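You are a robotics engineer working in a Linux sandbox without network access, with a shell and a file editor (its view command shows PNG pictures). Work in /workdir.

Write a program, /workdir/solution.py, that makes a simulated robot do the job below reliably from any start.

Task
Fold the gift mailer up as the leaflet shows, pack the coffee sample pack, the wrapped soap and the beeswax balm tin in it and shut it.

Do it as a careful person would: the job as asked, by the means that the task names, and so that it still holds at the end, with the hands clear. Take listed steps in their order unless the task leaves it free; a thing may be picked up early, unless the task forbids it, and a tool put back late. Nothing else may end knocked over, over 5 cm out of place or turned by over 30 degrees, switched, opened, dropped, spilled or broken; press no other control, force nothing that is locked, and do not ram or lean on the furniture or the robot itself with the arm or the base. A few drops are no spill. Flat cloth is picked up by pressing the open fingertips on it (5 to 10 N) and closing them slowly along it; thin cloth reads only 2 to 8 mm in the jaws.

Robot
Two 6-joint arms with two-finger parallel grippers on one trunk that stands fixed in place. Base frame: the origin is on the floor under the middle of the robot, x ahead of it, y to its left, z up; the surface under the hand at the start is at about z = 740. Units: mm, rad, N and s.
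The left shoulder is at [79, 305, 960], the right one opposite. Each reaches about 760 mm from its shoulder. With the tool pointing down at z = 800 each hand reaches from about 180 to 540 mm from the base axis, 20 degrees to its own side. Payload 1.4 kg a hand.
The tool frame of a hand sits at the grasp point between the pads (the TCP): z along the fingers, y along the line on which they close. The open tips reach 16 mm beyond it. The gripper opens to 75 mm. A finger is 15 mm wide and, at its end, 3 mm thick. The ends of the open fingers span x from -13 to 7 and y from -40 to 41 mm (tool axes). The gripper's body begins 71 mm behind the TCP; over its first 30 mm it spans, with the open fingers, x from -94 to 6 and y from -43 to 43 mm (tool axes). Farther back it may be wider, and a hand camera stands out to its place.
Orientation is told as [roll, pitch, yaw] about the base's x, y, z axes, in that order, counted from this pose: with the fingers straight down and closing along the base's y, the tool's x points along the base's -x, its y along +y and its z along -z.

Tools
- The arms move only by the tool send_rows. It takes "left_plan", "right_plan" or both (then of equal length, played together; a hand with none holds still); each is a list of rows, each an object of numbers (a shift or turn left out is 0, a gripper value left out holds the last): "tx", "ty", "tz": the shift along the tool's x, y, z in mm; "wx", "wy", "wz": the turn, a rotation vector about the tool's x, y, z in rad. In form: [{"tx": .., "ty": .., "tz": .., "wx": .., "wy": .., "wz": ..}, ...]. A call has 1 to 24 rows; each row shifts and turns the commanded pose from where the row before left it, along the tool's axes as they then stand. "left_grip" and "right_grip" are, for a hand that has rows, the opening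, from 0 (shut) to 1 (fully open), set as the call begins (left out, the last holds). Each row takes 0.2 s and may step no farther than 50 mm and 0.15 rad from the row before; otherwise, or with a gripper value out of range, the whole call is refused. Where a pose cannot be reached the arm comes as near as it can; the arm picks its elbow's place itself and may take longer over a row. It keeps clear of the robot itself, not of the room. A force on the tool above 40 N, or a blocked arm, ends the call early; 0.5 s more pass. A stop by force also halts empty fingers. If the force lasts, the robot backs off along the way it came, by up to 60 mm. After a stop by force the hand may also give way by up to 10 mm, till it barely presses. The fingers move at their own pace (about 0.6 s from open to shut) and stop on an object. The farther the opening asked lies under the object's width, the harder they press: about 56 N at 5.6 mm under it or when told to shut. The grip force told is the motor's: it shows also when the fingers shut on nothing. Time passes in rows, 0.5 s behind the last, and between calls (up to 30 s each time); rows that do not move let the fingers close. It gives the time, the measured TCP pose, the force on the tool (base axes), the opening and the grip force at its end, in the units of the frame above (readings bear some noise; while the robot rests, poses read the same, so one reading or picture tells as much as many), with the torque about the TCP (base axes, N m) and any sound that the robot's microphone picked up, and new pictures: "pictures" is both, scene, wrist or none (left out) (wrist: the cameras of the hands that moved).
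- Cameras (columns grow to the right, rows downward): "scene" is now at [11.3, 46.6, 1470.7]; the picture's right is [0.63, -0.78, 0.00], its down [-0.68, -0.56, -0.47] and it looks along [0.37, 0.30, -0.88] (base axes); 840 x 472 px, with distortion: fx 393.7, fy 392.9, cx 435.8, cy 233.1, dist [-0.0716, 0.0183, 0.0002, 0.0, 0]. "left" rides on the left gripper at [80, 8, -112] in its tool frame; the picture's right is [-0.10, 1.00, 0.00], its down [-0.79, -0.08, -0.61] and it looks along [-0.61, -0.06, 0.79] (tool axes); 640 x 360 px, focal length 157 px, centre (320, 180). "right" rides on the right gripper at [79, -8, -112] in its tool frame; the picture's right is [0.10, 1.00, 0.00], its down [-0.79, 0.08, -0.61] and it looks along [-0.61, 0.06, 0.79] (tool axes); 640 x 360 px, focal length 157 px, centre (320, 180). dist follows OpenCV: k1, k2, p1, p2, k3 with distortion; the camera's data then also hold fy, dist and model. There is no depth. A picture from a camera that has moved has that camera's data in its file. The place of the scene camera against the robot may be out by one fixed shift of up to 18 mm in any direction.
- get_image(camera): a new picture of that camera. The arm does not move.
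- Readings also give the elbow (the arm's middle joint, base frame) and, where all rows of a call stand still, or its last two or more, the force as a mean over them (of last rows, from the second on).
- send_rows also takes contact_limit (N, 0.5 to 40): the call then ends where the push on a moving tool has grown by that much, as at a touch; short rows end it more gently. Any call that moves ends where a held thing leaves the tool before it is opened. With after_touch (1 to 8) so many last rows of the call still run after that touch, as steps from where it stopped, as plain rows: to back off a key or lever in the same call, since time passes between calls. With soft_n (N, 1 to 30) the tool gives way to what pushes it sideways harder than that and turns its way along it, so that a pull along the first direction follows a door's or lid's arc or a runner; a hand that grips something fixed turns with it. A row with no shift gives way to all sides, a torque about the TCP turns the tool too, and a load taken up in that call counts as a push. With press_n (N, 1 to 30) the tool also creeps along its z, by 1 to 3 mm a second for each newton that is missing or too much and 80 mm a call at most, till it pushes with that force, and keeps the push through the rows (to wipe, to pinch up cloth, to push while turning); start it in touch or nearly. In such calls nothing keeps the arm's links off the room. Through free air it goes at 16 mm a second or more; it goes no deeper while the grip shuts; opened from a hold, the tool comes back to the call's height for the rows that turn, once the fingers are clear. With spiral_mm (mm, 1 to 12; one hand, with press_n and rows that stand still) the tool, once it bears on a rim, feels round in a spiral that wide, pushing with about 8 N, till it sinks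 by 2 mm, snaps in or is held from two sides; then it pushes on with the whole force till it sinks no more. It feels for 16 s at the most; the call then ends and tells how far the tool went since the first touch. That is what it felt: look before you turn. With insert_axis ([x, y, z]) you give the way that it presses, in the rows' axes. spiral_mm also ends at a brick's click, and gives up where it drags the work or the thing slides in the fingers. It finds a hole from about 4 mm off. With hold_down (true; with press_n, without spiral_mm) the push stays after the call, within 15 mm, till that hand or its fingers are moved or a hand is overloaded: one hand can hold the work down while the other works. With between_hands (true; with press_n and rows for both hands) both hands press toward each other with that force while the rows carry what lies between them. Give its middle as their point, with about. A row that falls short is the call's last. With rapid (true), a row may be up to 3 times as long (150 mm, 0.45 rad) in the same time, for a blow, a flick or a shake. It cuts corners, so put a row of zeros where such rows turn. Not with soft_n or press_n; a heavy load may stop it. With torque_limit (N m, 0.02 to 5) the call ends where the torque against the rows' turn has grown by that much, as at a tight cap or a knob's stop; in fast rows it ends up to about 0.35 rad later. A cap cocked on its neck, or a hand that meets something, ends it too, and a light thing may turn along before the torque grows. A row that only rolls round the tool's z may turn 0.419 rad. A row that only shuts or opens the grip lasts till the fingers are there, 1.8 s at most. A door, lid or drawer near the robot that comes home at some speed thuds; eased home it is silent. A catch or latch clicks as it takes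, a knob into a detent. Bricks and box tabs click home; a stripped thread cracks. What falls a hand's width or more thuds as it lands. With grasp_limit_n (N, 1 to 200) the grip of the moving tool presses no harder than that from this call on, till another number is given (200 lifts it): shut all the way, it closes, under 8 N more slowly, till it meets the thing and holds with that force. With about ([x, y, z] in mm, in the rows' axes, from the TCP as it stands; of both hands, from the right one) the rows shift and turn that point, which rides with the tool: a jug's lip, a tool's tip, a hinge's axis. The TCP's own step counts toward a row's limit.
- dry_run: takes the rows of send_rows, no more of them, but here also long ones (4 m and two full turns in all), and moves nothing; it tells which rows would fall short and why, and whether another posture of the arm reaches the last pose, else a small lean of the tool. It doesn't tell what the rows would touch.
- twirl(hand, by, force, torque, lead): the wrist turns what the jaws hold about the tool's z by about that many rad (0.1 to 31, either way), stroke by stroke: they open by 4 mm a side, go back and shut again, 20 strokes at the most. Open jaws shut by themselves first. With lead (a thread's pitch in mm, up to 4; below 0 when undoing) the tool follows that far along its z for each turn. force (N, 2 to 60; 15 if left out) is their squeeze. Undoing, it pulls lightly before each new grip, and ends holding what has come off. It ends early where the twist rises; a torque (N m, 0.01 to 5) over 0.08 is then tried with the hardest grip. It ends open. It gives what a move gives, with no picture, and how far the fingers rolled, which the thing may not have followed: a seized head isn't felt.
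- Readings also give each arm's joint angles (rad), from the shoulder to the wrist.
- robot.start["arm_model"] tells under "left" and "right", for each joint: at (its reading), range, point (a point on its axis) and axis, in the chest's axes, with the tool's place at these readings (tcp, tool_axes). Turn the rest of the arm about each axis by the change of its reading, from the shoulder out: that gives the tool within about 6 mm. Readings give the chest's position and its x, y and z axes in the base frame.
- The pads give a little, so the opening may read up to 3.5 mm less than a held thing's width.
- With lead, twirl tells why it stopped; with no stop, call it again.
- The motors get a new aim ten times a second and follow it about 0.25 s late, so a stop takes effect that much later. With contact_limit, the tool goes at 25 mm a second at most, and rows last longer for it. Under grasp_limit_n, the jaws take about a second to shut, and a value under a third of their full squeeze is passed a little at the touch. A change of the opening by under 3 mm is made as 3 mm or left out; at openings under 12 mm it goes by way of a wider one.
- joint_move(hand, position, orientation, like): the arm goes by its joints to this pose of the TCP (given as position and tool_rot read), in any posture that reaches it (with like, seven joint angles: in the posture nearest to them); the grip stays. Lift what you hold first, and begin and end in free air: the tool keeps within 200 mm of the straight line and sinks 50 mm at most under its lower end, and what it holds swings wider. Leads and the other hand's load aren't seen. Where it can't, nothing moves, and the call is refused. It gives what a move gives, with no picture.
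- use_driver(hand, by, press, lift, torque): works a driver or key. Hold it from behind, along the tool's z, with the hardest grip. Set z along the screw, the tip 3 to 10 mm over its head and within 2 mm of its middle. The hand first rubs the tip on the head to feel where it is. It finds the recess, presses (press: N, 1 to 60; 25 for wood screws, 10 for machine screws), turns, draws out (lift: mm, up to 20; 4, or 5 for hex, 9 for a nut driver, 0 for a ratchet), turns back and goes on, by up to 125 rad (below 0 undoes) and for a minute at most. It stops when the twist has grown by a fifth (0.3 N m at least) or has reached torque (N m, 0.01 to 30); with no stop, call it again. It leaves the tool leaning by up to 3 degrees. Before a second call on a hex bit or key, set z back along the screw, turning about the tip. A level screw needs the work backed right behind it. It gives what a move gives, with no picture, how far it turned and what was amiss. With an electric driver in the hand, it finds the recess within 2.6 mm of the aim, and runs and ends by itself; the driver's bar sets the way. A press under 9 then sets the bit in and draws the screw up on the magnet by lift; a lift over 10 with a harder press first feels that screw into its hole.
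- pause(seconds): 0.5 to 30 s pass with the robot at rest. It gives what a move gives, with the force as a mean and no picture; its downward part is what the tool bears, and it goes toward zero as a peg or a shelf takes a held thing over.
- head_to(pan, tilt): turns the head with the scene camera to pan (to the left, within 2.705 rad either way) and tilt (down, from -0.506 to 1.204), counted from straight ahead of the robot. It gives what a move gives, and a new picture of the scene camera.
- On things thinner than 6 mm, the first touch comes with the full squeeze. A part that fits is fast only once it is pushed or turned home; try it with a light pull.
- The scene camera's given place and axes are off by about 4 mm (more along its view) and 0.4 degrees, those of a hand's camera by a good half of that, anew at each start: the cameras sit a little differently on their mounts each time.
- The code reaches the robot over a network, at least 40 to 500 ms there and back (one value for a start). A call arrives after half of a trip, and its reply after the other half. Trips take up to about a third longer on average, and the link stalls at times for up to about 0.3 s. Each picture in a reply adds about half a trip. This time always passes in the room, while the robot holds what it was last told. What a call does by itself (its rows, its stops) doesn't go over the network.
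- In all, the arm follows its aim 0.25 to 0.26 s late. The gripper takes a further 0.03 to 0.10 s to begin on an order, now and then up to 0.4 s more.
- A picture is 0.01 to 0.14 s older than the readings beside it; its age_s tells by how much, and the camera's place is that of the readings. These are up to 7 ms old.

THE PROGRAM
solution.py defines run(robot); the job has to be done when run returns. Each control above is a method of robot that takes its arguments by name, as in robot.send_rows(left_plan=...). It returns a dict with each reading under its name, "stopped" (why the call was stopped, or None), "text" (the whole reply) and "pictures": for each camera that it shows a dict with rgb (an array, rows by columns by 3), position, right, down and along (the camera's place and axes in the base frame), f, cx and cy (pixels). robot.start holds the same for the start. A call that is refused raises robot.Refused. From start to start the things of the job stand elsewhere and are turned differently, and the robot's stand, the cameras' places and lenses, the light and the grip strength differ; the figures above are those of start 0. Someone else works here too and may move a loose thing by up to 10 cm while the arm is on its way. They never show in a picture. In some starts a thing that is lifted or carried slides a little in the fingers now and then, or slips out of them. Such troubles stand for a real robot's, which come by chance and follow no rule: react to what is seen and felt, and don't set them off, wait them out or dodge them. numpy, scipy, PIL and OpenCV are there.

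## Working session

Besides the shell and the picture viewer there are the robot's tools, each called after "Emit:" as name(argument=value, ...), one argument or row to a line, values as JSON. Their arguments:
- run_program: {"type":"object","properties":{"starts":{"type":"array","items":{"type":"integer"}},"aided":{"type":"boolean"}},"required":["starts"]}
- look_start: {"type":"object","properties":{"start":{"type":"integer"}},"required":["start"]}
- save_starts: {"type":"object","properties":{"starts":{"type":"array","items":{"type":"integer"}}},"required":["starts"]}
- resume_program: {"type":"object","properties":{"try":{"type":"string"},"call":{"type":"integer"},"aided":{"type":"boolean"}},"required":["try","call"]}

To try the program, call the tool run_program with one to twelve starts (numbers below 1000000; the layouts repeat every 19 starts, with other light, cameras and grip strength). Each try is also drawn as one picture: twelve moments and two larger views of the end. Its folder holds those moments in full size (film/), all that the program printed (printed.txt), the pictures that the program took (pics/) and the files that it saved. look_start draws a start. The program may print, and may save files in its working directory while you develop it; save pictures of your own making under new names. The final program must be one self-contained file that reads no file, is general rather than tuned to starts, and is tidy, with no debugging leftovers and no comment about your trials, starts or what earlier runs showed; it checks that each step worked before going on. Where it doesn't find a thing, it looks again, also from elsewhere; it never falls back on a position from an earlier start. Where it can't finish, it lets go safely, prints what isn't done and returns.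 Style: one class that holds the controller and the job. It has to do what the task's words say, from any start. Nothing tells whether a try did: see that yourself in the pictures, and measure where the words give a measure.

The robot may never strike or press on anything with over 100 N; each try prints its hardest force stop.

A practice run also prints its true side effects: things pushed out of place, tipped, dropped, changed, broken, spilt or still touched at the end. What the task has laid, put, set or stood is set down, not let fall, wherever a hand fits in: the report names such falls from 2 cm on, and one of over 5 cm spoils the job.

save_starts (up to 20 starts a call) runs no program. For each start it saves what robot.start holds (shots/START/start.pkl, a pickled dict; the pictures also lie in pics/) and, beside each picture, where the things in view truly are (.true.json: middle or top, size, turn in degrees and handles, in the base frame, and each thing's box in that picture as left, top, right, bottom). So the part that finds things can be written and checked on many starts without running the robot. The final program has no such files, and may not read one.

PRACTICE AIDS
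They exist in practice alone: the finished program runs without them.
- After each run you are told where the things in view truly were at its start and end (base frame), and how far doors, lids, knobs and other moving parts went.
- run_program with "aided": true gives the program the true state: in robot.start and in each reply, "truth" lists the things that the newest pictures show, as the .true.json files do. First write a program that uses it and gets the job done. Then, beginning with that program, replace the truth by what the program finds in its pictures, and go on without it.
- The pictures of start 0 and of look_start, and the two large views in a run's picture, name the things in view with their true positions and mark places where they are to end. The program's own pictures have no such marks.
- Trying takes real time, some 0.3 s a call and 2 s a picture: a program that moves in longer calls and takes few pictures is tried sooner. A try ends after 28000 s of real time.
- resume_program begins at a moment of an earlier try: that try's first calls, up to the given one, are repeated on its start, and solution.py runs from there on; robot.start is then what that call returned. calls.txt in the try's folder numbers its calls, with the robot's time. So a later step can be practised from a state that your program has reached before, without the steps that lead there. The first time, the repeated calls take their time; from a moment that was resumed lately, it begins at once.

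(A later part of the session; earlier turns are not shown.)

Emit:
run_program(
  starts=[0,1,2,3,4,5,6,7,8,9,10,11],
  aided=true,
)

```text
start 0: the program ran to its end; ended at 21 s after 11 calls; force stops 0; side effects: none; picture: runs/080_start0/film.png
truly, at the start (base frame, mm): gift mailer middle [357.0, 313.0, 741.0], turned 51.0 degrees; coffee sample pack middle [448.0, -82.0, 756.0], turned -168.0 degrees; gift mailer inside top [354.0, 316.0, 743.0], turned 51.0 degrees; wrapped soap middle [430.0, 3.0, 756.0], turned -168.0 degrees; beeswax balm tin middle [414.0, 74.0, 756.0], turned -168.0 degrees; gift mailer right back ear middle [367.0, 442.0, 741.0], turned to 0.0 degrees (shut 90.0, open 0.0); gift mailer back wall middle [299.0, 361.0, 741.0], turned to -0.0 degrees (shut 90.0, open 0.0); gift mailer right outer wall middle [430.0, 402.0, 741.0], turned to -0.0 degrees (shut 90.0, open 0.0); gift mailer right wall top middle [449.0, 425.0, 741.0], turned to -0.0 degrees (shut 90.0, open 0.0); gift mailer right lid wing middle [302.0, 482.0, 741.0], turned to 0.0 degrees (shut 90.0, open 0.0); gift mailer lid middle [242.0, 408.0, 741.0], turned to -0.0 degrees (shut 90.0, open 0.0); gift mailer right inner wall middle [468.0, 448.0, 741.0], turned to 0.0 degrees (shut 90.0, open 0.0); gift mailer right front ear middle [482.0, 348.0, 741.0], turned to -0.0 degrees (shut 90.0, open 0.0); gift mailer front wall middle [415.0, 265.0, 741.0], turned to 0.0 degrees (shut 90.0, open 0.0); gift mailer left back ear middle [233.0, 278.0, 741.0], turned to 0.0 degrees (shut 90.0, open 0.0); gift mailer tuck flap middle [188.0, 453.0, 741.0], turned to -0.0 degrees (shut 90.0, open 0.0)
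truly, at the end (base frame, mm): gift mailer middle [357.0, 313.0, 741.0], turned 51.0 degrees; coffee sample pack middle [448.0, -82.0, 756.0], turned -168.0 degrees; gift mailer inside top [354.0, 316.0, 743.0], turned 51.0 degrees; wrapped soap middle [430.0, 3.0, 756.0], turned -168.0 degrees; beeswax balm tin middle [414.0, 74.0, 756.0], turned -168.0 degrees; goods board middle [432.0, -9.0, 744.0], turned -168.0 degrees; yellow t-shirt middle [537.0, -285.0, 773.0], its own corners (two of the hem, then the upper outer ends) [[540.0, -351.0, 741.0], [542.0, -295.0, 741.0], [635.0, -257.0, 741.0], [459.0, -343.0, 746.0]], the middle of its top edge [543.0, -203.0, 742.0], 20% lying open; gift mailer right lid wing middle [302.0, 482.0, 741.0], turned to 0.0 degrees (shut 90.0, open 0.0); gift mailer tuck flap middle [188.0, 453.0, 741.0], turned to -0.0 degrees (shut 90.0, open 0.0); gift mailer lid middle [242.0, 408.0, 741.0], turned to -0.0 degrees (shut 90.0, open 0.0); gift mailer right back ear middle [367.0, 442.0, 741.0], turned to 0.0 degrees (shut 90.0, open 0.0); gift mailer back wall middle [299.0, 361.0, 741.0], turned to -0.0 degrees (shut 90.0, open 0.0); gift mailer left lid wing middle [181.0, 334.0, 741.0], turned to 0.0 degrees (shut 90.0, open 0.0); gift mailer right outer wall middle [430.0, 402.0, 741.0], turned to -0.0 degrees (shut 90.0, open 0.0); gift mailer right wall top middle [449.0, 425.0, 741.0], turned to -0.0 degrees (shut 90.0, open 0.0); gift mailer right inner wall middle [468.0, 448.0, 741.0], turned to 0.0 degrees (shut 90.0, open 0.0)
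truly, parts that move: gift mailer right back ear turns from 90 (shut) to 0 (open) degrees: 0 at the start, 0 to 0 on the way, 0 at the end; gift mailer back wall turns from 90 (shut) to 0 (open) degrees: -0 at the start, -0 to -0 on the way, -0 at the end; gift mailer right outer wall turns from 90 (shut) to 0 (open) degrees: -0 at the start, -0 to -0 on the way, -0 at the end; gift mailer right wall top turns from 90 (shut) to 0 (open) degrees: -0 at the start, -0 to -0 on the way, -0 at the end; gift mailer right lid wing turns from 90 (shut) to 0 (open) degrees: 0 at the start, 0 to 0 on the way, 0 at the end; gift mailer lid turns from 90 (shut) to 0 (open) degrees: -0 at the start, -0 to -0 on the way, -0 at the end; gift mailer right inner wall turns from 90 (shut) to 0 (open) degrees: 0 at the start, 0 to 0 on the way, 0 at the end; gift mailer right front ear turns from 90 (shut) to 0 (open) degrees: -0 at the start, -0 to -0 on the way, -0 at the end
0.95 box [357. 313.  51.] err [13.9 23.4 -0.1]  [ 0.  0.  0. -0.  0. -0.]
left 0.94 box [357. 313.  51.] err [10.1 15.1  0.6]  [-1.3  1.7 -2.  -0.3  0.6 -2.6] [ 2.1  2.8 11.5 -0.2  0.  -0.2]
right 0.88 box [357. 313.  51.] err [ 8.6 12.7 -0. ]  [ 1.   1.2 -1.  -0.8  1.3 -1.9] [ 3.   4.7 10.2 -0.2  0.1 -0.1]

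start 1: the program ran to its end; ended at 25 s after 11 calls; force stops 0; side effects: none; picture: runs/080_start1/film.png
truly, at the start (base frame, mm): gift mailer middle [327.0, 201.0, 741.0], turned -146.0 degrees; coffee sample pack middle [460.0, -103.0, 756.0], turned -82.0 degrees; gift mailer inside top [329.0, 197.0, 743.0], turned -146.0 degrees; wrapped soap middle [374.0, -114.0, 756.0], turned -82.0 degrees; beeswax balm tin middle [302.0, -124.0, 756.0], turned -82.0 degrees; gift mailer front wall middle [285.0, 263.0, 741.0], turned to 0.0 degrees (shut 90.0, open 0.0); gift mailer back wall middle [369.0, 138.0, 741.0], turned to -0.0 degrees (shut 90.0, open 0.0); gift mailer left outer wall middle [423.0, 264.0, 741.0], turned to -0.0 degrees (shut 90.0, open 0.0); gift mailer left front ear middle [374.0, 321.0, 741.0], turned to -0.0 degrees (shut 90.0, open 0.0); gift mailer left back ear middle [456.0, 198.0, 741.0], turned to 0.0 degrees (shut 90.0, open 0.0); gift mailer right outer wall middle [231.0, 137.0, 741.0], turned to -0.0 degrees (shut 90.0, open 0.0); gift mailer left wall top middle [448.0, 281.0, 741.0], turned to -0.0 degrees (shut 90.0, open 0.0); gift mailer right front ear middle [198.0, 204.0, 741.0], turned to -0.0 degrees (shut 90.0, open 0.0); gift mailer right back ear middle [280.0, 80.0, 741.0], turned to 0.0 degrees (shut 90.0, open 0.0); gift mailer lid middle [410.0, 76.0, 741.0], turned to -0.0 degrees (shut 90.0, open 0.0); gift mailer right wall top middle [206.0, 120.0, 741.0], turned to -0.0 degrees (shut 90.0, open 0.0)
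truly, at the end (base frame, mm): gift mailer middle [327.0, 201.0, 741.0], turned -146.0 degrees; coffee sample pack middle [460.0, -103.0, 756.0], turned -82.0 degrees; gift mailer inside top [329.0, 197.0, 743.0], turned -146.0 degrees; wrapped soap middle [374.0, -114.0, 756.0], turned -82.0 degrees; beeswax balm tin middle [302.0, -124.0, 756.0], turned -82.0 degrees; goods board middle [386.0, -113.0, 744.0], turned -82.0 degrees; gift mailer right lid wing middle [330.0, 23.0, 741.0], turned to 0.0 degrees (shut 90.0, open 0.0); gift mailer tuck flap middle [449.0, 18.0, 741.0], turned to -0.0 degrees (shut 90.0, open 0.0); yellow t-shirt middle [537.0, -335.0, 773.0], its own corners (two of the hem, then the upper outer ends) [[540.0, -401.0, 741.0], [542.0, -345.0, 741.0], [635.0, -307.0, 741.0], [459.0, -393.0, 746.0]], the middle of its top edge [543.0, -253.0, 742.0], 20% lying open; gift mailer right back ear middle [280.0, 80.0, 741.0], turned to 0.0 degrees (shut 90.0, open 0.0); gift mailer lid middle [410.0, 76.0, 741.0], turned to -0.0 degrees (shut 90.0, open 0.0); gift mailer back wall middle [369.0, 138.0, 741.0], turned to -0.0 degrees (shut 90.0, open 0.0); gift mailer right inner wall middle [182.0, 104.0, 741.0], turned to 0.0 degrees (shut 90.0, open 0.0); gift mailer right wall top middle [206.0, 120.0, 741.0], turned to -0.0 degrees (shut 90.0, open 0.0); gift mailer left front ear middle [374.0, 321.0, 741.0], turned to -0.0 degrees (shut 90.0, open 0.0); gift mailer right outer wall middle [231.0, 137.0, 741.0], turned to -0.0 degrees (shut 90.0, open 0.0)
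truly, parts that move: gift mailer front wall turns from 90 (shut) to 0 (open) degrees: 0 at the start, 0 to 0 on the way, 0 at the end; gift mailer back wall turns from 90 (shut) to 0 (open) degrees: -0 at the start, -0 to -0 on the way, -0 at the end; gift mailer left outer wall turns from 90 (shut) to 0 (open) degrees: -0 at the start, -0 to -0 on the way, -0 at the end; gift mailer left front ear turns from 90 (shut) to 0 (open) degrees: -0 at the start, -0 to -0 on the way, -0 at the end; gift mailer left back ear turns from 90 (shut) to 0 (open) degrees: 0 at the start, 0 to 0 on the way, 0 at the end; gift mailer right outer wall turns from 90 (shut) to 0 (open) degrees: -0 at the start, -0 to -0 on the way, -0 at the end; gift mailer left wall top turns from 90 (shut) to 0 (open) degrees: -0 at the start, -0 to -0 on the way, -0 at the end; gift mailer right front ear turns from 90 (shut) to 0 (open) degrees: -0 at the start, -0 to -0 on the way, -0 at the end
0.98 box [ 327.  200. -146.] err [-1.9 14.4  0.2]  [-0.  0.  0.  0.  0. -0.]
left 0.94 box [ 327.  201. -147.] err [-2.4  9.9  0.8]  [-1.2  0.3  0.7  0.3  1.2 -1.5] [ 5.8  9.7  1.2 -0.3  0.1 -0.2]
right 0.98 box [ 327.  201. -146.] err [-4.2  7.5  0.1]  [ 0.8  0.9 -0.4  1.1  0.5 -1.7] [ 6.5 11.8  0.  -0.3  0.2 -0.1]

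start 2: the program ran to its end; ended at 25 s after 11 calls; force stops 0; side effects: none; picture: runs/080_start2/film.png
truly, at the start (base frame, mm): gift mailer middle [369.0, 198.0, 741.0], turned -104.0 degrees; coffee sample pack middle [403.0, -112.0, 756.0], turned -2.0 degrees; gift mailer inside top [373.0, 197.0, 743.0], turned -104.0 degrees; wrapped soap middle [400.0, -199.0, 756.0], turned -2.0 degrees; beeswax balm tin middle [398.0, -272.0, 756.0], turned -2.0 degrees; gift mailer right outer wall middle [342.0, 86.0, 741.0], turned to -0.0 degrees (shut 90.0, open 0.0); gift mailer right front ear middle [272.0, 113.0, 741.0], turned to -0.0 degrees (shut 90.0, open 0.0); gift mailer right wall top middle [335.0, 58.0, 741.0], turned to -0.0 degrees (shut 90.0, open 0.0); gift mailer right inner wall middle [328.0, 29.0, 741.0], turned to 0.0 degrees (shut 90.0, open 0.0); goods board middle [400.0, -187.0, 744.0], turned -2.0 degrees; gift mailer right back ear middle [416.0, 77.0, 741.0], turned to 0.0 degrees (shut 90.0, open 0.0); gift mailer front wall middle [296.0, 216.0, 741.0], turned to 0.0 degrees (shut 90.0, open 0.0); gift mailer back wall middle [443.0, 180.0, 741.0], turned to -0.0 degrees (shut 90.0, open 0.0); gift mailer right lid wing middle [492.0, 69.0, 741.0], turned to 0.0 degrees (shut 90.0, open 0.0); gift mailer lid middle [515.0, 162.0, 741.0], turned to -0.0 degrees (shut 90.0, open 0.0); gift mailer left front ear middle [323.0, 319.0, 741.0], turned to -0.0 degrees (shut 90.0, open 0.0)
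truly, at the end (base frame, mm): gift mailer middle [369.0, 198.0, 741.0], turned -104.0 degrees; coffee sample pack middle [403.0, -112.0, 756.0], turned -2.0 degrees; gift mailer inside top [373.0, 197.0, 743.0], turned -104.0 degrees; wrapped soap middle [400.0, -199.0, 756.0], turned -2.0 degrees; beeswax balm tin middle [398.0, -272.0, 756.0], turned -2.0 degrees; goods board middle [400.0, -187.0, 744.0], turned -2.0 degrees; gift mailer right inner wall middle [328.0, 29.0, 741.0], turned to 0.0 degrees (shut 90.0, open 0.0); gift mailer right wall top middle [335.0, 58.0, 741.0], turned to -0.0 degrees (shut 90.0, open 0.0); gift mailer right outer wall middle [342.0, 86.0, 741.0], turned to -0.0 degrees (shut 90.0, open 0.0); gift mailer right back ear middle [416.0, 77.0, 741.0], turned to 0.0 degrees (shut 90.0, open 0.0); gift mailer right lid wing middle [492.0, 69.0, 741.0], turned to 0.0 degrees (shut 90.0, open 0.0); gift mailer right front ear middle [272.0, 113.0, 741.0], turned to -0.0 degrees (shut 90.0, open 0.0); gift mailer left front ear middle [323.0, 319.0, 741.0], turned to -0.0 degrees (shut 90.0, open 0.0); yellow t-shirt middle [587.0, -385.0, 773.0], its own corners (two of the hem, then the upper outer ends) [[590.0, -451.0, 741.0], [592.0, -395.0, 741.0], [685.0, -357.0, 741.0], [509.0, -443.0, 746.0]], the middle of its top edge [593.0, -303.0, 742.0], 20% lying open; gift mailer left inner wall middle [411.0, 367.0, 741.0], turned to -0.0 degrees (shut 90.0, open 0.0); gift mailer left wall top middle [404.0, 339.0, 741.0], turned to -0.0 degrees (shut 90.0, open 0.0)
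truly, parts that move: gift mailer right outer wall turns from 90 (shut) to 0 (open) degrees: -0 at the start, -0 to -0 on the way, -0 at the end; gift mailer right front ear turns from 90 (shut) to 0 (open) degrees: -0 at the start, -0 to -0 on the way, -0 at the end; gift mailer right wall top turns from 90 (shut) to 0 (open) degrees: -0 at the start, -0 to -0 on the way, -0 at the end; gift mailer right inner wall turns from 90 (shut) to 0 (open) degrees: 0 at the start, 0 to 0 on the way, 0 at the end; gift mailer right back ear turns from 90 (shut) to 0 (open) degrees: 0 at the start, 0 to 0 on the way, 0 at the end; gift mailer front wall turns from 90 (shut) to 0 (open) degrees: 0 at the start, 0 to 0 on the way, 0 at the end; gift mailer back wall turns from 90 (shut) to 0 (open) degrees: -0 at the start, -0 to -0 on the way, -0 at the end; gift mailer right lid wing turns from 90 (shut) to 0 (open) degrees: 0 at the start, 0 to 0 on the way, 0 at the end
0.98 box [ 369.  198. -104.] err [-6.5 -2.6  0.3]  [-0.  0. -0.  0.  0. -0.]
left 0.99 box [ 369.  198. -104.] err [-7.3 -0.1  0.2]  [-0.5  0.6  0.2  1.4  0.8  1.9] [-1.   0.7 -4.   0.  -0.   0.1]
right 0.99 box [ 369.  198. -104.] err [-8.7  0.9 -0. ]  [-0.2  0.7  1.2  2.3  1.  -2.8] [-2.3  1.9 -4.5  0.   0.   0.2]

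start 3: the program ran to its end; ended at 23 s after 11 calls; force stops 0; side effects: none; picture: runs/080_start3/film.png
truly, at the start (base frame, mm): gift mailer middle [430.0, 204.0, 741.0], turned 165.0 degrees; coffee sample pack middle [562.0, -87.0, 756.0], turned -76.0 degrees; gift mailer inside top [429.0, 200.0, 743.0], turned 165.0 degrees; wrapped soap middle [477.0, -108.0, 756.0], turned -76.0 degrees; beeswax balm tin middle [407.0, -126.0, 756.0], turned -76.0 degrees; gift mailer right back ear middle [309.0, 159.0, 741.0], turned to 0.0 degrees (shut 90.0, open 0.0); gift mailer right outer wall middle [319.0, 233.0, 741.0], turned to -0.0 degrees (shut 90.0, open 0.0); gift mailer back wall middle [411.0, 131.0, 741.0], turned to -0.0 degrees (shut 90.0, open 0.0); gift mailer right wall top middle [290.0, 241.0, 741.0], turned to -0.0 degrees (shut 90.0, open 0.0); gift mailer right lid wing middle [300.0, 83.0, 741.0], turned to 0.0 degrees (shut 90.0, open 0.0); gift mailer right inner wall middle [262.0, 248.0, 741.0], turned to -0.0 degrees (shut 90.0, open 0.0); gift mailer lid middle [393.0, 60.0, 741.0], turned to -0.0 degrees (shut 90.0, open 0.0); gift mailer right front ear middle [346.0, 303.0, 741.0], turned to -0.0 degrees (shut 90.0, open 0.0); gift mailer front wall middle [449.0, 277.0, 741.0], turned to 0.0 degrees (shut 90.0, open 0.0); gift mailer left back ear middle [514.0, 106.0, 741.0], turned to 0.0 degrees (shut 90.0, open 0.0); gift mailer left outer wall middle [541.0, 175.0, 741.0], turned to -0.0 degrees (shut 90.0, open 0.0)
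truly, at the end (base frame, mm): gift mailer middle [430.0, 204.0, 741.0], turned 165.0 degrees; coffee sample pack middle [562.0, -87.0, 756.0], turned -76.0 degrees; gift mailer inside top [429.0, 200.0, 743.0], turned 165.0 degrees; wrapped soap middle [477.0, -108.0, 756.0], turned -76.0 degrees; beeswax balm tin middle [407.0, -126.0, 756.0], turned -76.0 degrees; gift mailer tuck flap middle [375.0, -8.0, 741.0], turned to -0.0 degrees (shut 90.0, open 0.0); goods board middle [489.0, -105.0, 744.0], turned -76.0 degrees; gift mailer lid middle [393.0, 60.0, 741.0], turned to -0.0 degrees (shut 90.0, open 0.0); gift mailer right lid wing middle [300.0, 83.0, 741.0], turned to 0.0 degrees (shut 90.0, open 0.0); gift mailer left lid wing middle [485.0, 35.0, 741.0], turned to 0.0 degrees (shut 90.0, open 0.0); gift mailer back wall middle [411.0, 131.0, 741.0], turned to -0.0 degrees (shut 90.0, open 0.0); gift mailer right back ear middle [309.0, 159.0, 741.0], turned to 0.0 degrees (shut 90.0, open 0.0); yellow t-shirt middle [637.0, -335.0, 773.0], its own corners (two of the hem, then the upper outer ends) [[640.0, -401.0, 741.0], [642.0, -345.0, 741.0], [735.0, -307.0, 741.0], [559.0, -393.0, 746.0]], the middle of its top edge [643.0, -253.0, 742.0], 20% lying open; gift mailer left back ear middle [514.0, 106.0, 741.0], turned to 0.0 degrees (shut 90.0, open 0.0); gift mailer right front ear middle [346.0, 303.0, 741.0], turned to -0.0 degrees (shut 90.0, open 0.0); gift mailer right inner wall middle [262.0, 248.0, 741.0], turned to -0.0 degrees (shut 90.0, open 0.0)
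truly, parts that move: gift mailer right back ear turns from 90 (shut) to 0 (open) degrees: 0 at the start, 0 to 0 on the way, 0 at the end; gift mailer right outer wall turns from 90 (shut) to 0 (open) degrees: -0 at the start, -0 to -0 on the way, -0 at the end; gift mailer back wall turns from 90 (shut) to 0 (open) degrees: -0 at the start, -0 to -0 on the way, -0 at the end; gift mailer right wall top turns from 90 (shut) to 0 (open) degrees: -0 at the start, -0 to -0 on the way, -0 at the end; gift mailer right lid wing turns from 90 (shut) to 0 (open) degrees: 0 at the start, 0 to 0 on the way, 0 at the end; gift mailer right inner wall turns from 90 (shut) to 0 (open) degrees: -0 at the start, -0 to -0 on the way, -0 at the end; gift mailer lid turns from 90 (shut) to 0 (open) degrees: -0 at the start, -0 to -0 on the way, -0 at the end; gift mailer right front ear turns from 90 (shut) to 0 (open) degrees: -0 at the start, -0 to -0 on the way, -0 at the end
0.99 box [430. 204. 165.] err [-0.2 -2.8  0.8]  [ 0.  0. -0.  0.  0.  0.]
left 0.88 box [430. 204. 166.] err [ 1.8 -1.6  0.2]  [ 1.2 -0.1  0.2 -1.6  2.9  0.6] [ 0.1 -3.9  3.6  0.   0.1  0. ]
right 0.97 box [430. 204. 166.] err [ 2.9 -1.8  0.4]  [-0.2 -0.5  0.   0.3  1.7  1.9] [ 1.2 -4.6  4.3  0.   0.1 -0.1]

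start 4: the program ran to its end; ended at 23 s after 11 calls; force stops 0; side effects: none; picture: runs/080_start4/film.png
truly, at the start (base frame, mm): gift mailer middle [348.0, 231.0, 741.0], turned -36.0 degrees; coffee sample pack middle [321.0, -233.0, 756.0], turned -178.0 degrees; gift mailer inside top [351.0, 234.0, 743.0], turned -36.0 degrees; wrapped soap middle [318.0, -146.0, 756.0], turned -178.0 degrees; beeswax balm tin middle [316.0, -73.0, 756.0], turned -178.0 degrees; goods board middle [319.0, -158.0, 744.0], turned -178.0 degrees; gift mailer front wall middle [304.0, 170.0, 741.0], turned to 0.0 degrees (shut 90.0, open 0.0); gift mailer right front ear middle [390.0, 108.0, 741.0], turned to -0.0 degrees (shut 90.0, open 0.0); gift mailer right outer wall middle [441.0, 163.0, 741.0], turned to -0.0 degrees (shut 90.0, open 0.0); gift mailer right wall top middle [465.0, 145.0, 741.0], turned to -0.0 degrees (shut 90.0, open 0.0); gift mailer right inner wall middle [489.0, 128.0, 741.0], turned to 0.0 degrees (shut 90.0, open 0.0); gift mailer back wall middle [393.0, 292.0, 741.0], turned to -0.0 degrees (shut 90.0, open 0.0); gift mailer right back ear middle [478.0, 228.0, 741.0], turned to 0.0 degrees (shut 90.0, open 0.0); gift mailer left front ear middle [219.0, 234.0, 741.0], turned to -0.0 degrees (shut 90.0, open 0.0); gift mailer left outer wall middle [256.0, 299.0, 741.0], turned to -0.0 degrees (shut 90.0, open 0.0); gift mailer left back ear middle [307.0, 353.0, 741.0], turned to 0.0 degrees (shut 90.0, open 0.0)
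truly, at the end (base frame, mm): gift mailer middle [348.0, 231.0, 741.0], turned -36.0 degrees; coffee sample pack middle [321.0, -233.0, 756.0], turned -178.0 degrees; gift mailer inside top [351.0, 234.0, 743.0], turned -36.0 degrees; wrapped soap middle [318.0, -146.0, 756.0], turned -178.0 degrees; beeswax balm tin middle [316.0, -73.0, 756.0], turned -178.0 degrees; goods board middle [319.0, -158.0, 744.0], turned -178.0 degrees; yellow t-shirt middle [487.0, -335.0, 773.0], its own corners (two of the hem, then the upper outer ends) [[490.0, -401.0, 741.0], [492.0, -345.0, 741.0], [585.0, -307.0, 741.0], [409.0, -393.0, 746.0]], the middle of its top edge [493.0, -253.0, 742.0], 20% lying open; gift mailer left lid wing middle [360.0, 408.0, 741.0], turned to 0.0 degrees (shut 90.0, open 0.0); gift mailer right front ear middle [390.0, 108.0, 741.0], turned to -0.0 degrees (shut 90.0, open 0.0); gift mailer left back ear middle [307.0, 353.0, 741.0], turned to 0.0 degrees (shut 90.0, open 0.0); gift mailer left inner wall middle [208.0, 334.0, 741.0], turned to -0.0 degrees (shut 90.0, open 0.0); gift mailer left wall top middle [232.0, 316.0, 741.0], turned to -0.0 degrees (shut 90.0, open 0.0); gift mailer left outer wall middle [256.0, 299.0, 741.0], turned to -0.0 degrees (shut 90.0, open 0.0); gift mailer front wall middle [304.0, 170.0, 741.0], turned to 0.0 degrees (shut 90.0, open 0.0); gift mailer right inner wall middle [489.0, 128.0, 741.0], turned to 0.0 degrees (shut 90.0, open 0.0); checked napkin middle [477.0, 721.0, 765.0], its own corners [[446.0, 724.0, 741.0], [506.0, 648.0, 745.0], [552.0, 724.0, 779.0], [388.0, 753.0, 742.0]], 20% lying open
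truly, parts that move: gift mailer front wall turns from 90 (shut) to 0 (open) degrees: 0 at the start, 0 to 0 on the way, 0 at the end; gift mailer right front ear turns from 90 (shut) to 0 (open) degrees: -0 at the start, -0 to -0 on the way, -0 at the end; gift mailer right outer wall turns from 90 (shut) to 0 (open) degrees: -0 at the start, -0 to -0 on the way, -0 at the end; gift mailer right wall top turns from 90 (shut) to 0 (open) degrees: -0 at the start, -0 to -0 on the way, -0 at the end; gift mailer right inner wall turns from 90 (shut) to 0 (open) degrees: 0 at the start, 0 to 0 on the way, 0 at the end; gift mailer back wall turns from 90 (shut) to 0 (open) degrees: -0 at the start, -0 to -0 on the way, -0 at the end; gift mailer right back ear turns from 90 (shut) to 0 (open) degrees: 0 at the start, 0 to 0 on the way, 0 at the end; gift mailer left front ear turns from 90 (shut) to 0 (open) degrees: -0 at the start, -0 to -0 on the way, -0 at the end
0.99 box [348. 231. -36.] err [ 3.9 11.2 -0.4]  [-0.  0. -0.  0.  0. -0.]
left 0.99 box [348. 231. -36.] err [ 9.6 12.4 -0.4]  [-3.  -2.   0.7 -3.1  0.6  3.6] [-1.8 -4.3  7.3 -0.1  0.1  0.2]
right 0.97 box [348. 231. -36.] err [ 8.2  8.1 -0.6]  [ 0.8  1.1 -1.9 -2.1  0.2  1.3] [ 1.1 -2.8  5.9 -0.1  0.2  0.2]

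start 5: the program ran to its end; ended at 10 s after 5 calls; force stops 0; side effects: none; picture: runs/080_start5/film.png
truly, at the start (base frame, mm): gift mailer middle [506.0, 123.0, 741.0], turned -73.0 degrees; coffee sample pack middle [518.0, -233.0, 756.0], turned -87.0 degrees; gift mailer inside top [509.0, 124.0, 743.0], turned -73.0 degrees; wrapped soap middle [431.0, -237.0, 756.0], turned -87.0 degrees; beeswax balm tin middle [358.0, -241.0, 756.0], turned -87.0 degrees; goods board middle [443.0, -237.0, 744.0], turned -87.0 degrees; gift mailer front wall middle [433.0, 101.0, 741.0], turned to 0.0 degrees (shut 90.0, open 0.0); gift mailer left front ear middle [404.0, 203.0, 741.0], turned to -0.0 degrees (shut 90.0, open 0.0); gift mailer right front ear middle [465.0, 0.0, 741.0], turned to -0.0 degrees (shut 90.0, open 0.0); gift mailer left outer wall middle [473.0, 233.0, 741.0], turned to -0.0 degrees (shut 90.0, open 0.0); gift mailer right outer wall middle [538.0, 13.0, 741.0], turned to -0.0 degrees (shut 90.0, open 0.0); gift mailer right inner wall middle [555.0, -44.0, 741.0], turned to 0.0 degrees (shut 90.0, open 0.0); gift mailer left wall top middle [464.0, 262.0, 741.0], turned to -0.0 degrees (shut 90.0, open 0.0); gift mailer right wall top middle [547.0, -16.0, 741.0], turned to -0.0 degrees (shut 90.0, open 0.0); gift mailer left inner wall middle [456.0, 289.0, 741.0], turned to -0.0 degrees (shut 90.0, open 0.0); gift mailer back wall middle [578.0, 145.0, 741.0], turned to -0.0 degrees (shut 90.0, open 0.0)
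truly, at the end (base frame, mm): gift mailer middle [506.0, 123.0, 741.0], turned -73.0 degrees; coffee sample pack middle [518.0, -233.0, 756.0], turned -87.0 degrees; gift mailer inside top [509.0, 124.0, 743.0], turned -73.0 degrees; wrapped soap middle [431.0, -237.0, 756.0], turned -87.0 degrees; beeswax balm tin middle [358.0, -241.0, 756.0], turned -87.0 degrees; goods board middle [443.0, -237.0, 744.0], turned -87.0 degrees; gift mailer right front ear middle [465.0, 0.0, 741.0], turned to -0.0 degrees (shut 90.0, open 0.0); gift mailer right inner wall middle [555.0, -44.0, 741.0], turned to 0.0 degrees (shut 90.0, open 0.0); gift mailer right wall top middle [547.0, -16.0, 741.0], turned to -0.0 degrees (shut 90.0, open 0.0); gift mailer right outer wall middle [538.0, 13.0, 741.0], turned to -0.0 degrees (shut 90.0, open 0.0); gift mailer front wall middle [433.0, 101.0, 741.0], turned to 0.0 degrees (shut 90.0, open 0.0); gift mailer right back ear middle [607.0, 43.0, 741.0], turned to 0.0 degrees (shut 90.0, open 0.0); yellow t-shirt middle [637.0, -435.0, 773.0], its own corners (two of the hem, then the upper outer ends) [[640.0, -501.0, 741.0], [642.0, -445.0, 741.0], [735.0, -407.0, 741.0], [559.0, -493.0, 746.0]], the middle of its top edge [643.0, -353.0, 742.0], 20% lying open; gift mailer left front ear middle [404.0, 203.0, 741.0], turned to -0.0 degrees (shut 90.0, open 0.0); gift mailer left inner wall middle [456.0, 289.0, 741.0], turned to -0.0 degrees (shut 90.0, open 0.0); gift mailer back wall middle [578.0, 145.0, 741.0], turned to -0.0 degrees (shut 90.0, open 0.0)
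truly, parts that move: gift mailer front wall turns from 90 (shut) to 0 (open) degrees: 0 at the start, 0 to 0 on the way, 0 at the end; gift mailer left front ear turns from 90 (shut) to 0 (open) degrees: -0 at the start, -0 to -0 on the way, -0 at the end; gift mailer right front ear turns from 90 (shut) to 0 (open) degrees: -0 at the start, -0 to -0 on the way, -0 at the end; gift mailer left outer wall turns from 90 (shut) to 0 (open) degrees: -0 at the start, -0 to -0 on the way, -0 at the end; gift mailer right outer wall turns from 90 (shut) to 0 (open) degrees: -0 at the start, -0 to -0 on the way, -0 at the end; gift mailer right inner wall turns from 90 (shut) to 0 (open) degrees: 0 at the start, 0 to 0 on the way, 0 at the end; gift mailer left wall top turns from 90 (shut) to 0 (open) degrees: -0 at the start, -0 to -0 on the way, -0 at the end; gift mailer right wall top turns from 90 (shut) to 0 (open) degrees: -0 at the start, -0 to -0 on the way, -0 at the end
0.97 box [506. 123. -73.] err [  6.7 -14.2  -0.4]  [ 0.  0.  0. -0.  0.  0.]
no left -1.1364337547889938 276.240690829191
no right -32.11980119070006 260.9456874501971

start 6: the program ran to its end; ended at 24 s after 11 calls; force stops 0; side effects: none; picture: runs/080_start6/film.png
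truly, at the start (base frame, mm): gift mailer middle [431.0, 188.0, 741.0], turned -157.0 degrees; coffee sample pack middle [626.0, -140.0, 756.0], turned -88.0 degrees; gift mailer inside top [433.0, 184.0, 743.0], turned -157.0 degrees; wrapped soap middle [539.0, -143.0, 756.0], turned -88.0 degrees; beeswax balm tin middle [466.0, -146.0, 756.0], turned -88.0 degrees; gift mailer right wall top middle [298.0, 130.0, 741.0], turned to -0.0 degrees (shut 90.0, open 0.0); gift mailer right outer wall middle [326.0, 142.0, 741.0], turned to -0.0 degrees (shut 90.0, open 0.0); gift mailer right inner wall middle [272.0, 119.0, 741.0], turned to -0.0 degrees (shut 90.0, open 0.0); gift mailer right front ear middle [304.0, 214.0, 741.0], turned to -0.0 degrees (shut 90.0, open 0.0); gift mailer right back ear middle [363.0, 78.0, 741.0], turned to 0.0 degrees (shut 90.0, open 0.0); gift mailer front wall middle [401.0, 257.0, 741.0], turned to 0.0 degrees (shut 90.0, open 0.0); gift mailer back wall middle [461.0, 119.0, 741.0], turned to -0.0 degrees (shut 90.0, open 0.0); gift mailer right lid wing middle [403.0, 12.0, 741.0], turned to 0.0 degrees (shut 90.0, open 0.0); gift mailer lid middle [491.0, 51.0, 741.0], turned to -0.0 degrees (shut 90.0, open 0.0); gift mailer left front ear middle [499.0, 298.0, 741.0], turned to -0.0 degrees (shut 90.0, open 0.0); gift mailer left outer wall middle [537.0, 234.0, 741.0], turned to -0.0 degrees (shut 90.0, open 0.0)
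truly, at the end (base frame, mm): gift mailer middle [431.0, 188.0, 741.0], turned -157.0 degrees; coffee sample pack middle [626.0, -140.0, 756.0], turned -88.0 degrees; gift mailer inside top [433.0, 184.0, 743.0], turned -157.0 degrees; wrapped soap middle [539.0, -143.0, 756.0], turned -88.0 degrees; beeswax balm tin middle [466.0, -146.0, 756.0], turned -88.0 degrees; gift mailer right lid wing middle [403.0, 12.0, 741.0], turned to 0.0 degrees (shut 90.0, open 0.0); goods board middle [551.0, -143.0, 744.0], turned -88.0 degrees; gift mailer tuck flap middle [519.0, -13.0, 741.0], turned to -0.0 degrees (shut 90.0, open 0.0); gift mailer right back ear middle [363.0, 78.0, 741.0], turned to 0.0 degrees (shut 90.0, open 0.0); gift mailer lid middle [491.0, 51.0, 741.0], turned to -0.0 degrees (shut 90.0, open 0.0); gift mailer right inner wall middle [272.0, 119.0, 741.0], turned to -0.0 degrees (shut 90.0, open 0.0); gift mailer right wall top middle [298.0, 130.0, 741.0], turned to -0.0 degrees (shut 90.0, open 0.0); gift mailer right outer wall middle [326.0, 142.0, 741.0], turned to -0.0 degrees (shut 90.0, open 0.0); gift mailer back wall middle [461.0, 119.0, 741.0], turned to -0.0 degrees (shut 90.0, open 0.0); yellow t-shirt middle [637.0, -385.0, 773.0], its own corners (two of the hem, then the upper outer ends) [[640.0, -451.0, 741.0], [642.0, -395.0, 741.0], [735.0, -357.0, 741.0], [559.0, -442.0, 746.0]], the middle of its top edge [643.0, -303.0, 742.0], 20% lying open; gift mailer left lid wing middle [579.0, 89.0, 741.0], turned to 0.0 degrees (shut 90.0, open 0.0)
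truly, parts that move: gift mailer right wall top turns from 90 (shut) to 0 (open) degrees: -0 at the start, -0 to -0 on the way, -0 at the end; gift mailer right outer wall turns from 90 (shut) to 0 (open) degrees: -0 at the start, -0 to -0 on the way, -0 at the end; gift mailer right inner wall turns from 90 (shut) to 0 (open) degrees: -0 at the start, -0 to -0 on the way, -0 at the end; gift mailer right front ear turns from 90 (shut) to 0 (open) degrees: -0 at the start, -0 to -0 on the way, -0 at the end; gift mailer right back ear turns from 90 (shut) to 0 (open) degrees: 0 at the start, 0 to 0 on the way, 0 at the end; gift mailer front wall turns from 90 (shut) to 0 (open) degrees: 0 at the start, 0 to 0 on the way, 0 at the end; gift mailer back wall turns from 90 (shut) to 0 (open) degrees: -0 at the start, -0 to -0 on the way, -0 at the end; gift mailer right lid wing turns from 90 (shut) to 0 (open) degrees: 0 at the start, 0 to 0 on the way, 0 at the end
0.98 box [ 431.  188. -157.] err [-6.8 -7.9  0.5]  [-0.  0.  0. -0.  0.  0.]
left 0.8 box [ 431.  188. -157.] err [-2.5 -5.6 -0. ]  [-0.  -0.2  0.8 -0.7 -2.   3.2] [-1.1 -1.6  8.2  0.   0.   0.1]
right 0.99 box [ 431.  188. -157.] err [ 2.3 -2.3  0.6]  [ 1.9 -1.3  0.5 -2.5  1.6  0.4] [-1.8 -6.  10.6  0.1 -0.  -0. ]

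start 7: the program ran to its end; ended at 24 s after 11 calls; force stops 0; side effects: none; picture: runs/080_start7/film.png
truly, at the start (base frame, mm): gift mailer middle [397.0, 146.0, 741.0], turned -27.0 degrees; coffee sample pack middle [616.0, -164.0, 756.0], turned -118.0 degrees; gift mailer inside top [398.0, 149.0, 743.0], turned -27.0 degrees; wrapped soap middle [539.0, -123.0, 756.0], turned -118.0 degrees; beeswax balm tin middle [475.0, -89.0, 756.0], turned -118.0 degrees; gift mailer left front ear middle [269.0, 127.0, 741.0], turned to -0.0 degrees (shut 90.0, open 0.0); gift mailer front wall middle [363.0, 78.0, 741.0], turned to 0.0 degrees (shut 90.0, open 0.0); gift mailer left outer wall middle [294.0, 197.0, 741.0], turned to -0.0 degrees (shut 90.0, open 0.0); gift mailer left wall top middle [267.0, 211.0, 741.0], turned to -0.0 degrees (shut 90.0, open 0.0); gift mailer left inner wall middle [241.0, 224.0, 741.0], turned to -0.0 degrees (shut 90.0, open 0.0); gift mailer left back ear middle [335.0, 259.0, 741.0], turned to 0.0 degrees (shut 90.0, open 0.0); gift mailer back wall middle [431.0, 213.0, 741.0], turned to -0.0 degrees (shut 90.0, open 0.0); gift mailer right front ear middle [458.0, 32.0, 741.0], turned to -0.0 degrees (shut 90.0, open 0.0); gift mailer right outer wall middle [499.0, 94.0, 741.0], turned to -0.0 degrees (shut 90.0, open 0.0); gift mailer left lid wing middle [378.0, 323.0, 741.0], turned to 0.0 degrees (shut 90.0, open 0.0); gift mailer lid middle [464.0, 279.0, 741.0], turned to -0.0 degrees (shut 90.0, open 0.0)
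truly, at the end (base frame, mm): gift mailer middle [397.0, 146.0, 741.0], turned -27.0 degrees; coffee sample pack middle [616.0, -164.0, 756.0], turned -118.0 degrees; gift mailer inside top [398.0, 149.0, 743.0], turned -27.0 degrees; wrapped soap middle [539.0, -123.0, 756.0], turned -118.0 degrees; beeswax balm tin middle [475.0, -89.0, 756.0], turned -118.0 degrees; goods board middle [549.0, -129.0, 744.0], turned -118.0 degrees; gift mailer right front ear middle [458.0, 32.0, 741.0], turned to -0.0 degrees (shut 90.0, open 0.0); gift mailer front wall middle [363.0, 78.0, 741.0], turned to 0.0 degrees (shut 90.0, open 0.0); gift mailer left front ear middle [269.0, 127.0, 741.0], turned to -0.0 degrees (shut 90.0, open 0.0); gift mailer left lid wing middle [378.0, 323.0, 741.0], turned to 0.0 degrees (shut 90.0, open 0.0); gift mailer right outer wall middle [499.0, 94.0, 741.0], turned to -0.0 degrees (shut 90.0, open 0.0); gift mailer right wall top middle [526.0, 80.0, 741.0], turned to -0.0 degrees (shut 90.0, open 0.0); gift mailer right inner wall middle [552.0, 67.0, 741.0], turned to 0.0 degrees (shut 90.0, open 0.0); yellow t-shirt middle [637.0, -335.0, 773.0], its own corners (two of the hem, then the upper outer ends) [[640.0, -401.0, 741.0], [642.0, -345.0, 741.0], [735.0, -307.0, 741.0], [559.0, -393.0, 746.0]], the middle of its top edge [643.0, -253.0, 742.0], 20% lying open; gift mailer left back ear middle [335.0, 259.0, 741.0], turned to 0.0 degrees (shut 90.0, open 0.0); gift mailer left inner wall middle [241.0, 224.0, 741.0], turned to -0.0 degrees (shut 90.0, open 0.0)
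truly, parts that move: gift mailer left front ear turns from 90 (shut) to 0 (open) degrees: -0 at the start, -0 to -0 on the way, -0 at the end; gift mailer front wall turns from 90 (shut) to 0 (open) degrees: 0 at the start, 0 to 0 on the way, 0 at the end; gift mailer left outer wall turns from 90 (shut) to 0 (open) degrees: -0 at the start, -0 to -0 on the way, -0 at the end; gift mailer left wall top turns from 90 (shut) to 0 (open) degrees: -0 at the start, -0 to -0 on the way, -0 at the end; gift mailer left inner wall turns from 90 (shut) to 0 (open) degrees: -0 at the start, -0 to -0 on the way, -0 at the end; gift mailer left back ear turns from 90 (shut) to 0 (open) degrees: 0 at the start, 0 to 0 on the way, 0 at the end; gift mailer back wall turns from 90 (shut) to 0 (open) degrees: -0 at the start, -0 to -0 on the way, -0 at the end; gift mailer right front ear turns from 90 (shut) to 0 (open) degrees: -0 at the start, -0 to -0 on the way, -0 at the end
0.99 box [397. 145. -27.] err [ 4.2  7.7 -0.1]  [ 0.  0. -0.  0.  0.  0.]
left 0.98 box [397. 146. -27.] err [-2.8  7.4 -0.5]  [-2.4  1.3 -0.9  3.2  0.1  1.3] [-0.5  5.  -2.1 -0.  -0.   0. ]
right 0.99 box [397. 146. -27.] err [-3.7  5.2 -0.4]  [ 1.   0.7 -0.2  0.6  2.6 -0.8] [ 0.9  6.2 -3.  -0.   0.   0.1]

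start 8: the program ran to its end; ended at 26 s after 11 calls; force stops 0; side effects: none; picture: runs/080_start8/film.png
truly, at the start (base frame, mm): gift mailer middle [394.0, 220.0, 741.0], turned -130.0 degrees; coffee sample pack middle [405.0, -133.0, 756.0], turned 83.0 degrees; gift mailer inside top [397.0, 217.0, 743.0], turned -130.0 degrees; wrapped soap middle [491.0, -144.0, 756.0], turned 83.0 degrees; beeswax balm tin middle [563.0, -153.0, 756.0], turned 83.0 degrees; gift mailer right front ear middle [269.0, 186.0, 741.0], turned to -0.0 degrees (shut 90.0, open 0.0); gift mailer right outer wall middle [320.0, 132.0, 741.0], turned to -0.0 degrees (shut 90.0, open 0.0); gift mailer right wall top middle [301.0, 109.0, 741.0], turned to -0.0 degrees (shut 90.0, open 0.0); gift mailer right inner wall middle [282.0, 87.0, 741.0], turned to 0.0 degrees (shut 90.0, open 0.0); gift mailer front wall middle [337.0, 268.0, 741.0], turned to 0.0 degrees (shut 90.0, open 0.0); gift mailer right back ear middle [383.0, 91.0, 741.0], turned to 0.0 degrees (shut 90.0, open 0.0); gift mailer back wall middle [452.0, 171.0, 741.0], turned to -0.0 degrees (shut 90.0, open 0.0); gift mailer right lid wing middle [447.0, 50.0, 741.0], turned to 0.0 degrees (shut 90.0, open 0.0); gift mailer left front ear middle [406.0, 349.0, 741.0], turned to -0.0 degrees (shut 90.0, open 0.0); gift mailer left outer wall middle [468.0, 308.0, 741.0], turned to -0.0 degrees (shut 90.0, open 0.0); gift mailer lid middle [509.0, 124.0, 741.0], turned to -0.0 degrees (shut 90.0, open 0.0)
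truly, at the end (base frame, mm): gift mailer middle [394.0, 220.0, 741.0], turned -130.0 degrees; coffee sample pack middle [405.0, -133.0, 756.0], turned 83.0 degrees; gift mailer inside top [397.0, 217.0, 743.0], turned -130.0 degrees; wrapped soap middle [491.0, -144.0, 756.0], turned 83.0 degrees; beeswax balm tin middle [563.0, -153.0, 756.0], turned 83.0 degrees; goods board middle [479.0, -143.0, 744.0], turned 83.0 degrees; gift mailer right lid wing middle [447.0, 50.0, 741.0], turned to 0.0 degrees (shut 90.0, open 0.0); gift mailer right inner wall middle [282.0, 87.0, 741.0], turned to 0.0 degrees (shut 90.0, open 0.0); gift mailer right back ear middle [383.0, 91.0, 741.0], turned to 0.0 degrees (shut 90.0, open 0.0); gift mailer right wall top middle [301.0, 109.0, 741.0], turned to -0.0 degrees (shut 90.0, open 0.0); gift mailer right outer wall middle [320.0, 132.0, 741.0], turned to -0.0 degrees (shut 90.0, open 0.0); yellow t-shirt middle [637.0, -335.0, 773.0], its own corners (two of the hem, then the upper outer ends) [[640.0, -401.0, 741.0], [642.0, -345.0, 741.0], [735.0, -307.0, 741.0], [559.0, -393.0, 746.0]], the middle of its top edge [643.0, -253.0, 742.0], 20% lying open; gift mailer left front ear middle [406.0, 349.0, 741.0], turned to -0.0 degrees (shut 90.0, open 0.0); gift mailer tuck flap middle [562.0, 79.0, 741.0], turned to -0.0 degrees (shut 90.0, open 0.0); gift mailer lid middle [509.0, 124.0, 741.0], turned to -0.0 degrees (shut 90.0, open 0.0); gift mailer front wall middle [337.0, 268.0, 741.0], turned to 0.0 degrees (shut 90.0, open 0.0)
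truly, parts that move: gift mailer right front ear turns from 90 (shut) to 0 (open) degrees: -0 at the start, -0 to -0 on the way, -0 at the end; gift mailer right outer wall turns from 90 (shut) to 0 (open) degrees: -0 at the start, -0 to -0 on the way, -0 at the end; gift mailer right wall top turns from 90 (shut) to 0 (open) degrees: -0 at the start, -0 to -0 on the way, -0 at the end; gift mailer right inner wall turns from 90 (shut) to 0 (open) degrees: 0 at the start, 0 to 0 on the way, 0 at the end; gift mailer front wall turns from 90 (shut) to 0 (open) degrees: 0 at the start, 0 to 0 on the way, 0 at the end; gift mailer right back ear turns from 90 (shut) to 0 (open) degrees: 0 at the start, 0 to 0 on the way, 0 at the end; gift mailer back wall turns from 90 (shut) to 0 (open) degrees: -0 at the start, -0 to -0 on the way, -0 at the end; gift mailer right lid wing turns from 90 (shut) to 0 (open) degrees: 0 at the start, 0 to 0 on the way, 0 at the end
0.98 box [ 394.  220. -130.] err [ 9.6  1.8 -0.1]  [-0. -0.  0. -0.  0.  0.]
left 0.99 box [ 394.  220. -130.] err [ 5.8  1.2 -0.1]  [-0.   0.3 -1.2  0.   0.9 -1.4] [-0.1  2.2 -1.9  0.  -0.  -0. ]
right 0.99 box [ 394.  220. -130.] err [ 4.7 -1.5  0.1]  [-2.1  0.3  0.1  2.  -0.3  3.9] [ 2.2  3.4 -2.5 -0.  -0.  -0.1]

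start 9: the program ran to its end; ended at 30 s after 11 calls; force stops 0; side effects: none; picture: runs/080_start9/film.png
truly, at the start (base frame, mm): gift mailer middle [406.0, 116.0, 741.0], turned -103.0 degrees; coffee sample pack middle [467.0, -207.0, 756.0], turned -117.0 degrees; gift mailer inside top [410.0, 115.0, 743.0], turned -103.0 degrees; wrapped soap middle [390.0, -167.0, 756.0], turned -117.0 degrees; beeswax balm tin middle [325.0, -134.0, 756.0], turned -117.0 degrees; goods board middle [400.0, -173.0, 744.0], turned -117.0 degrees; gift mailer right inner wall middle [368.0, -54.0, 741.0], turned to 0.0 degrees (shut 90.0, open 0.0); gift mailer right wall top middle [374.0, -26.0, 741.0], turned to -0.0 degrees (shut 90.0, open 0.0); gift mailer right outer wall middle [381.0, 4.0, 741.0], turned to -0.0 degrees (shut 90.0, open 0.0); gift mailer right front ear middle [310.0, 29.0, 741.0], turned to -0.0 degrees (shut 90.0, open 0.0); gift mailer front wall middle [332.0, 132.0, 741.0], turned to 0.0 degrees (shut 90.0, open 0.0); gift mailer right back ear middle [455.0, -4.0, 741.0], turned to 0.0 degrees (shut 90.0, open 0.0); gift mailer left front ear middle [357.0, 235.0, 741.0], turned to -0.0 degrees (shut 90.0, open 0.0); gift mailer right lid wing middle [531.0, -11.0, 741.0], turned to 0.0 degrees (shut 90.0, open 0.0); gift mailer back wall middle [480.0, 99.0, 741.0], turned to -0.0 degrees (shut 90.0, open 0.0); gift mailer left outer wall middle [431.0, 228.0, 741.0], turned to -0.0 degrees (shut 90.0, open 0.0)
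truly, at the end (base frame, mm): gift mailer middle [406.0, 116.0, 741.0], turned -103.0 degrees; coffee sample pack middle [467.0, -207.0, 756.0], turned -117.0 degrees; gift mailer inside top [410.0, 115.0, 743.0], turned -103.0 degrees; wrapped soap middle [390.0, -167.0, 756.0], turned -117.0 degrees; beeswax balm tin middle [325.0, -134.0, 756.0], turned -117.0 degrees; goods board middle [400.0, -173.0, 744.0], turned -117.0 degrees; gift mailer right inner wall middle [368.0, -54.0, 741.0], turned to 0.0 degrees (shut 90.0, open 0.0); gift mailer right wall top middle [374.0, -26.0, 741.0], turned to -0.0 degrees (shut 90.0, open 0.0); gift mailer right outer wall middle [381.0, 4.0, 741.0], turned to -0.0 degrees (shut 90.0, open 0.0); gift mailer right front ear middle [310.0, 29.0, 741.0], turned to -0.0 degrees (shut 90.0, open 0.0); gift mailer right back ear middle [455.0, -4.0, 741.0], turned to 0.0 degrees (shut 90.0, open 0.0); gift mailer right lid wing middle [531.0, -11.0, 741.0], turned to 0.0 degrees (shut 90.0, open 0.0); yellow t-shirt middle [537.0, -385.0, 773.0], its own corners (two of the hem, then the upper outer ends) [[540.0, -451.0, 741.0], [542.0, -395.0, 741.0], [635.0, -357.0, 741.0], [459.0, -443.0, 746.0]], the middle of its top edge [543.0, -303.0, 742.0], 20% lying open; gift mailer front wall middle [332.0, 132.0, 741.0], turned to 0.0 degrees (shut 90.0, open 0.0); gift mailer back wall middle [480.0, 99.0, 741.0], turned to -0.0 degrees (shut 90.0, open 0.0); gift mailer lid middle [552.0, 83.0, 741.0], turned to -0.0 degrees (shut 90.0, open 0.0)
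truly, parts that move: gift mailer right inner wall turns from 90 (shut) to 0 (open) degrees: 0 at the start, 0 to 0 on the way, 0 at the end; gift mailer right wall top turns from 90 (shut) to 0 (open) degrees: -0 at the start, -0 to -0 on the way, -0 at the end; gift mailer right outer wall turns from 90 (shut) to 0 (open) degrees: -0 at the start, -0 to -0 on the way, -0 at the end; gift mailer right front ear turns from 90 (shut) to 0 (open) degrees: -0 at the start, -0 to -0 on the way, -0 at the end; gift mailer front wall turns from 90 (shut) to 0 (open) degrees: 0 at the start, 0 to 0 on the way, 0 at the end; gift mailer right back ear turns from 90 (shut) to 0 (open) degrees: 0 at the start, 0 to 0 on the way, 0 at the end; gift mailer left front ear turns from 90 (shut) to 0 (open) degrees: -0 at the start, -0 to -0 on the way, -0 at the end; gift mailer right lid wing turns from 90 (shut) to 0 (open) degrees: 0 at the start, 0 to 0 on the way, 0 at the end
0.99 box [ 406.  116. -103.] err [-7.9  4.2  0.3]  [ 0. -0.  0. -0.  0.  0.]
left 0.99 box [ 406.  116. -103.] err [-5.  4.  0.]  [-0.4 -0.2  0.9  0.3  0.3  1.3] [ 0.9 -2.5 -0.6  0.  -0.   0.1]
right 0.99 box [ 406.  116. -103.] err [-4.5  4.2  0.2]  [ 0.9 -0.2  0.1  0.   0.6 -0.5] [ 0.9 -3.  -0.3  0.  -0.   0.1]

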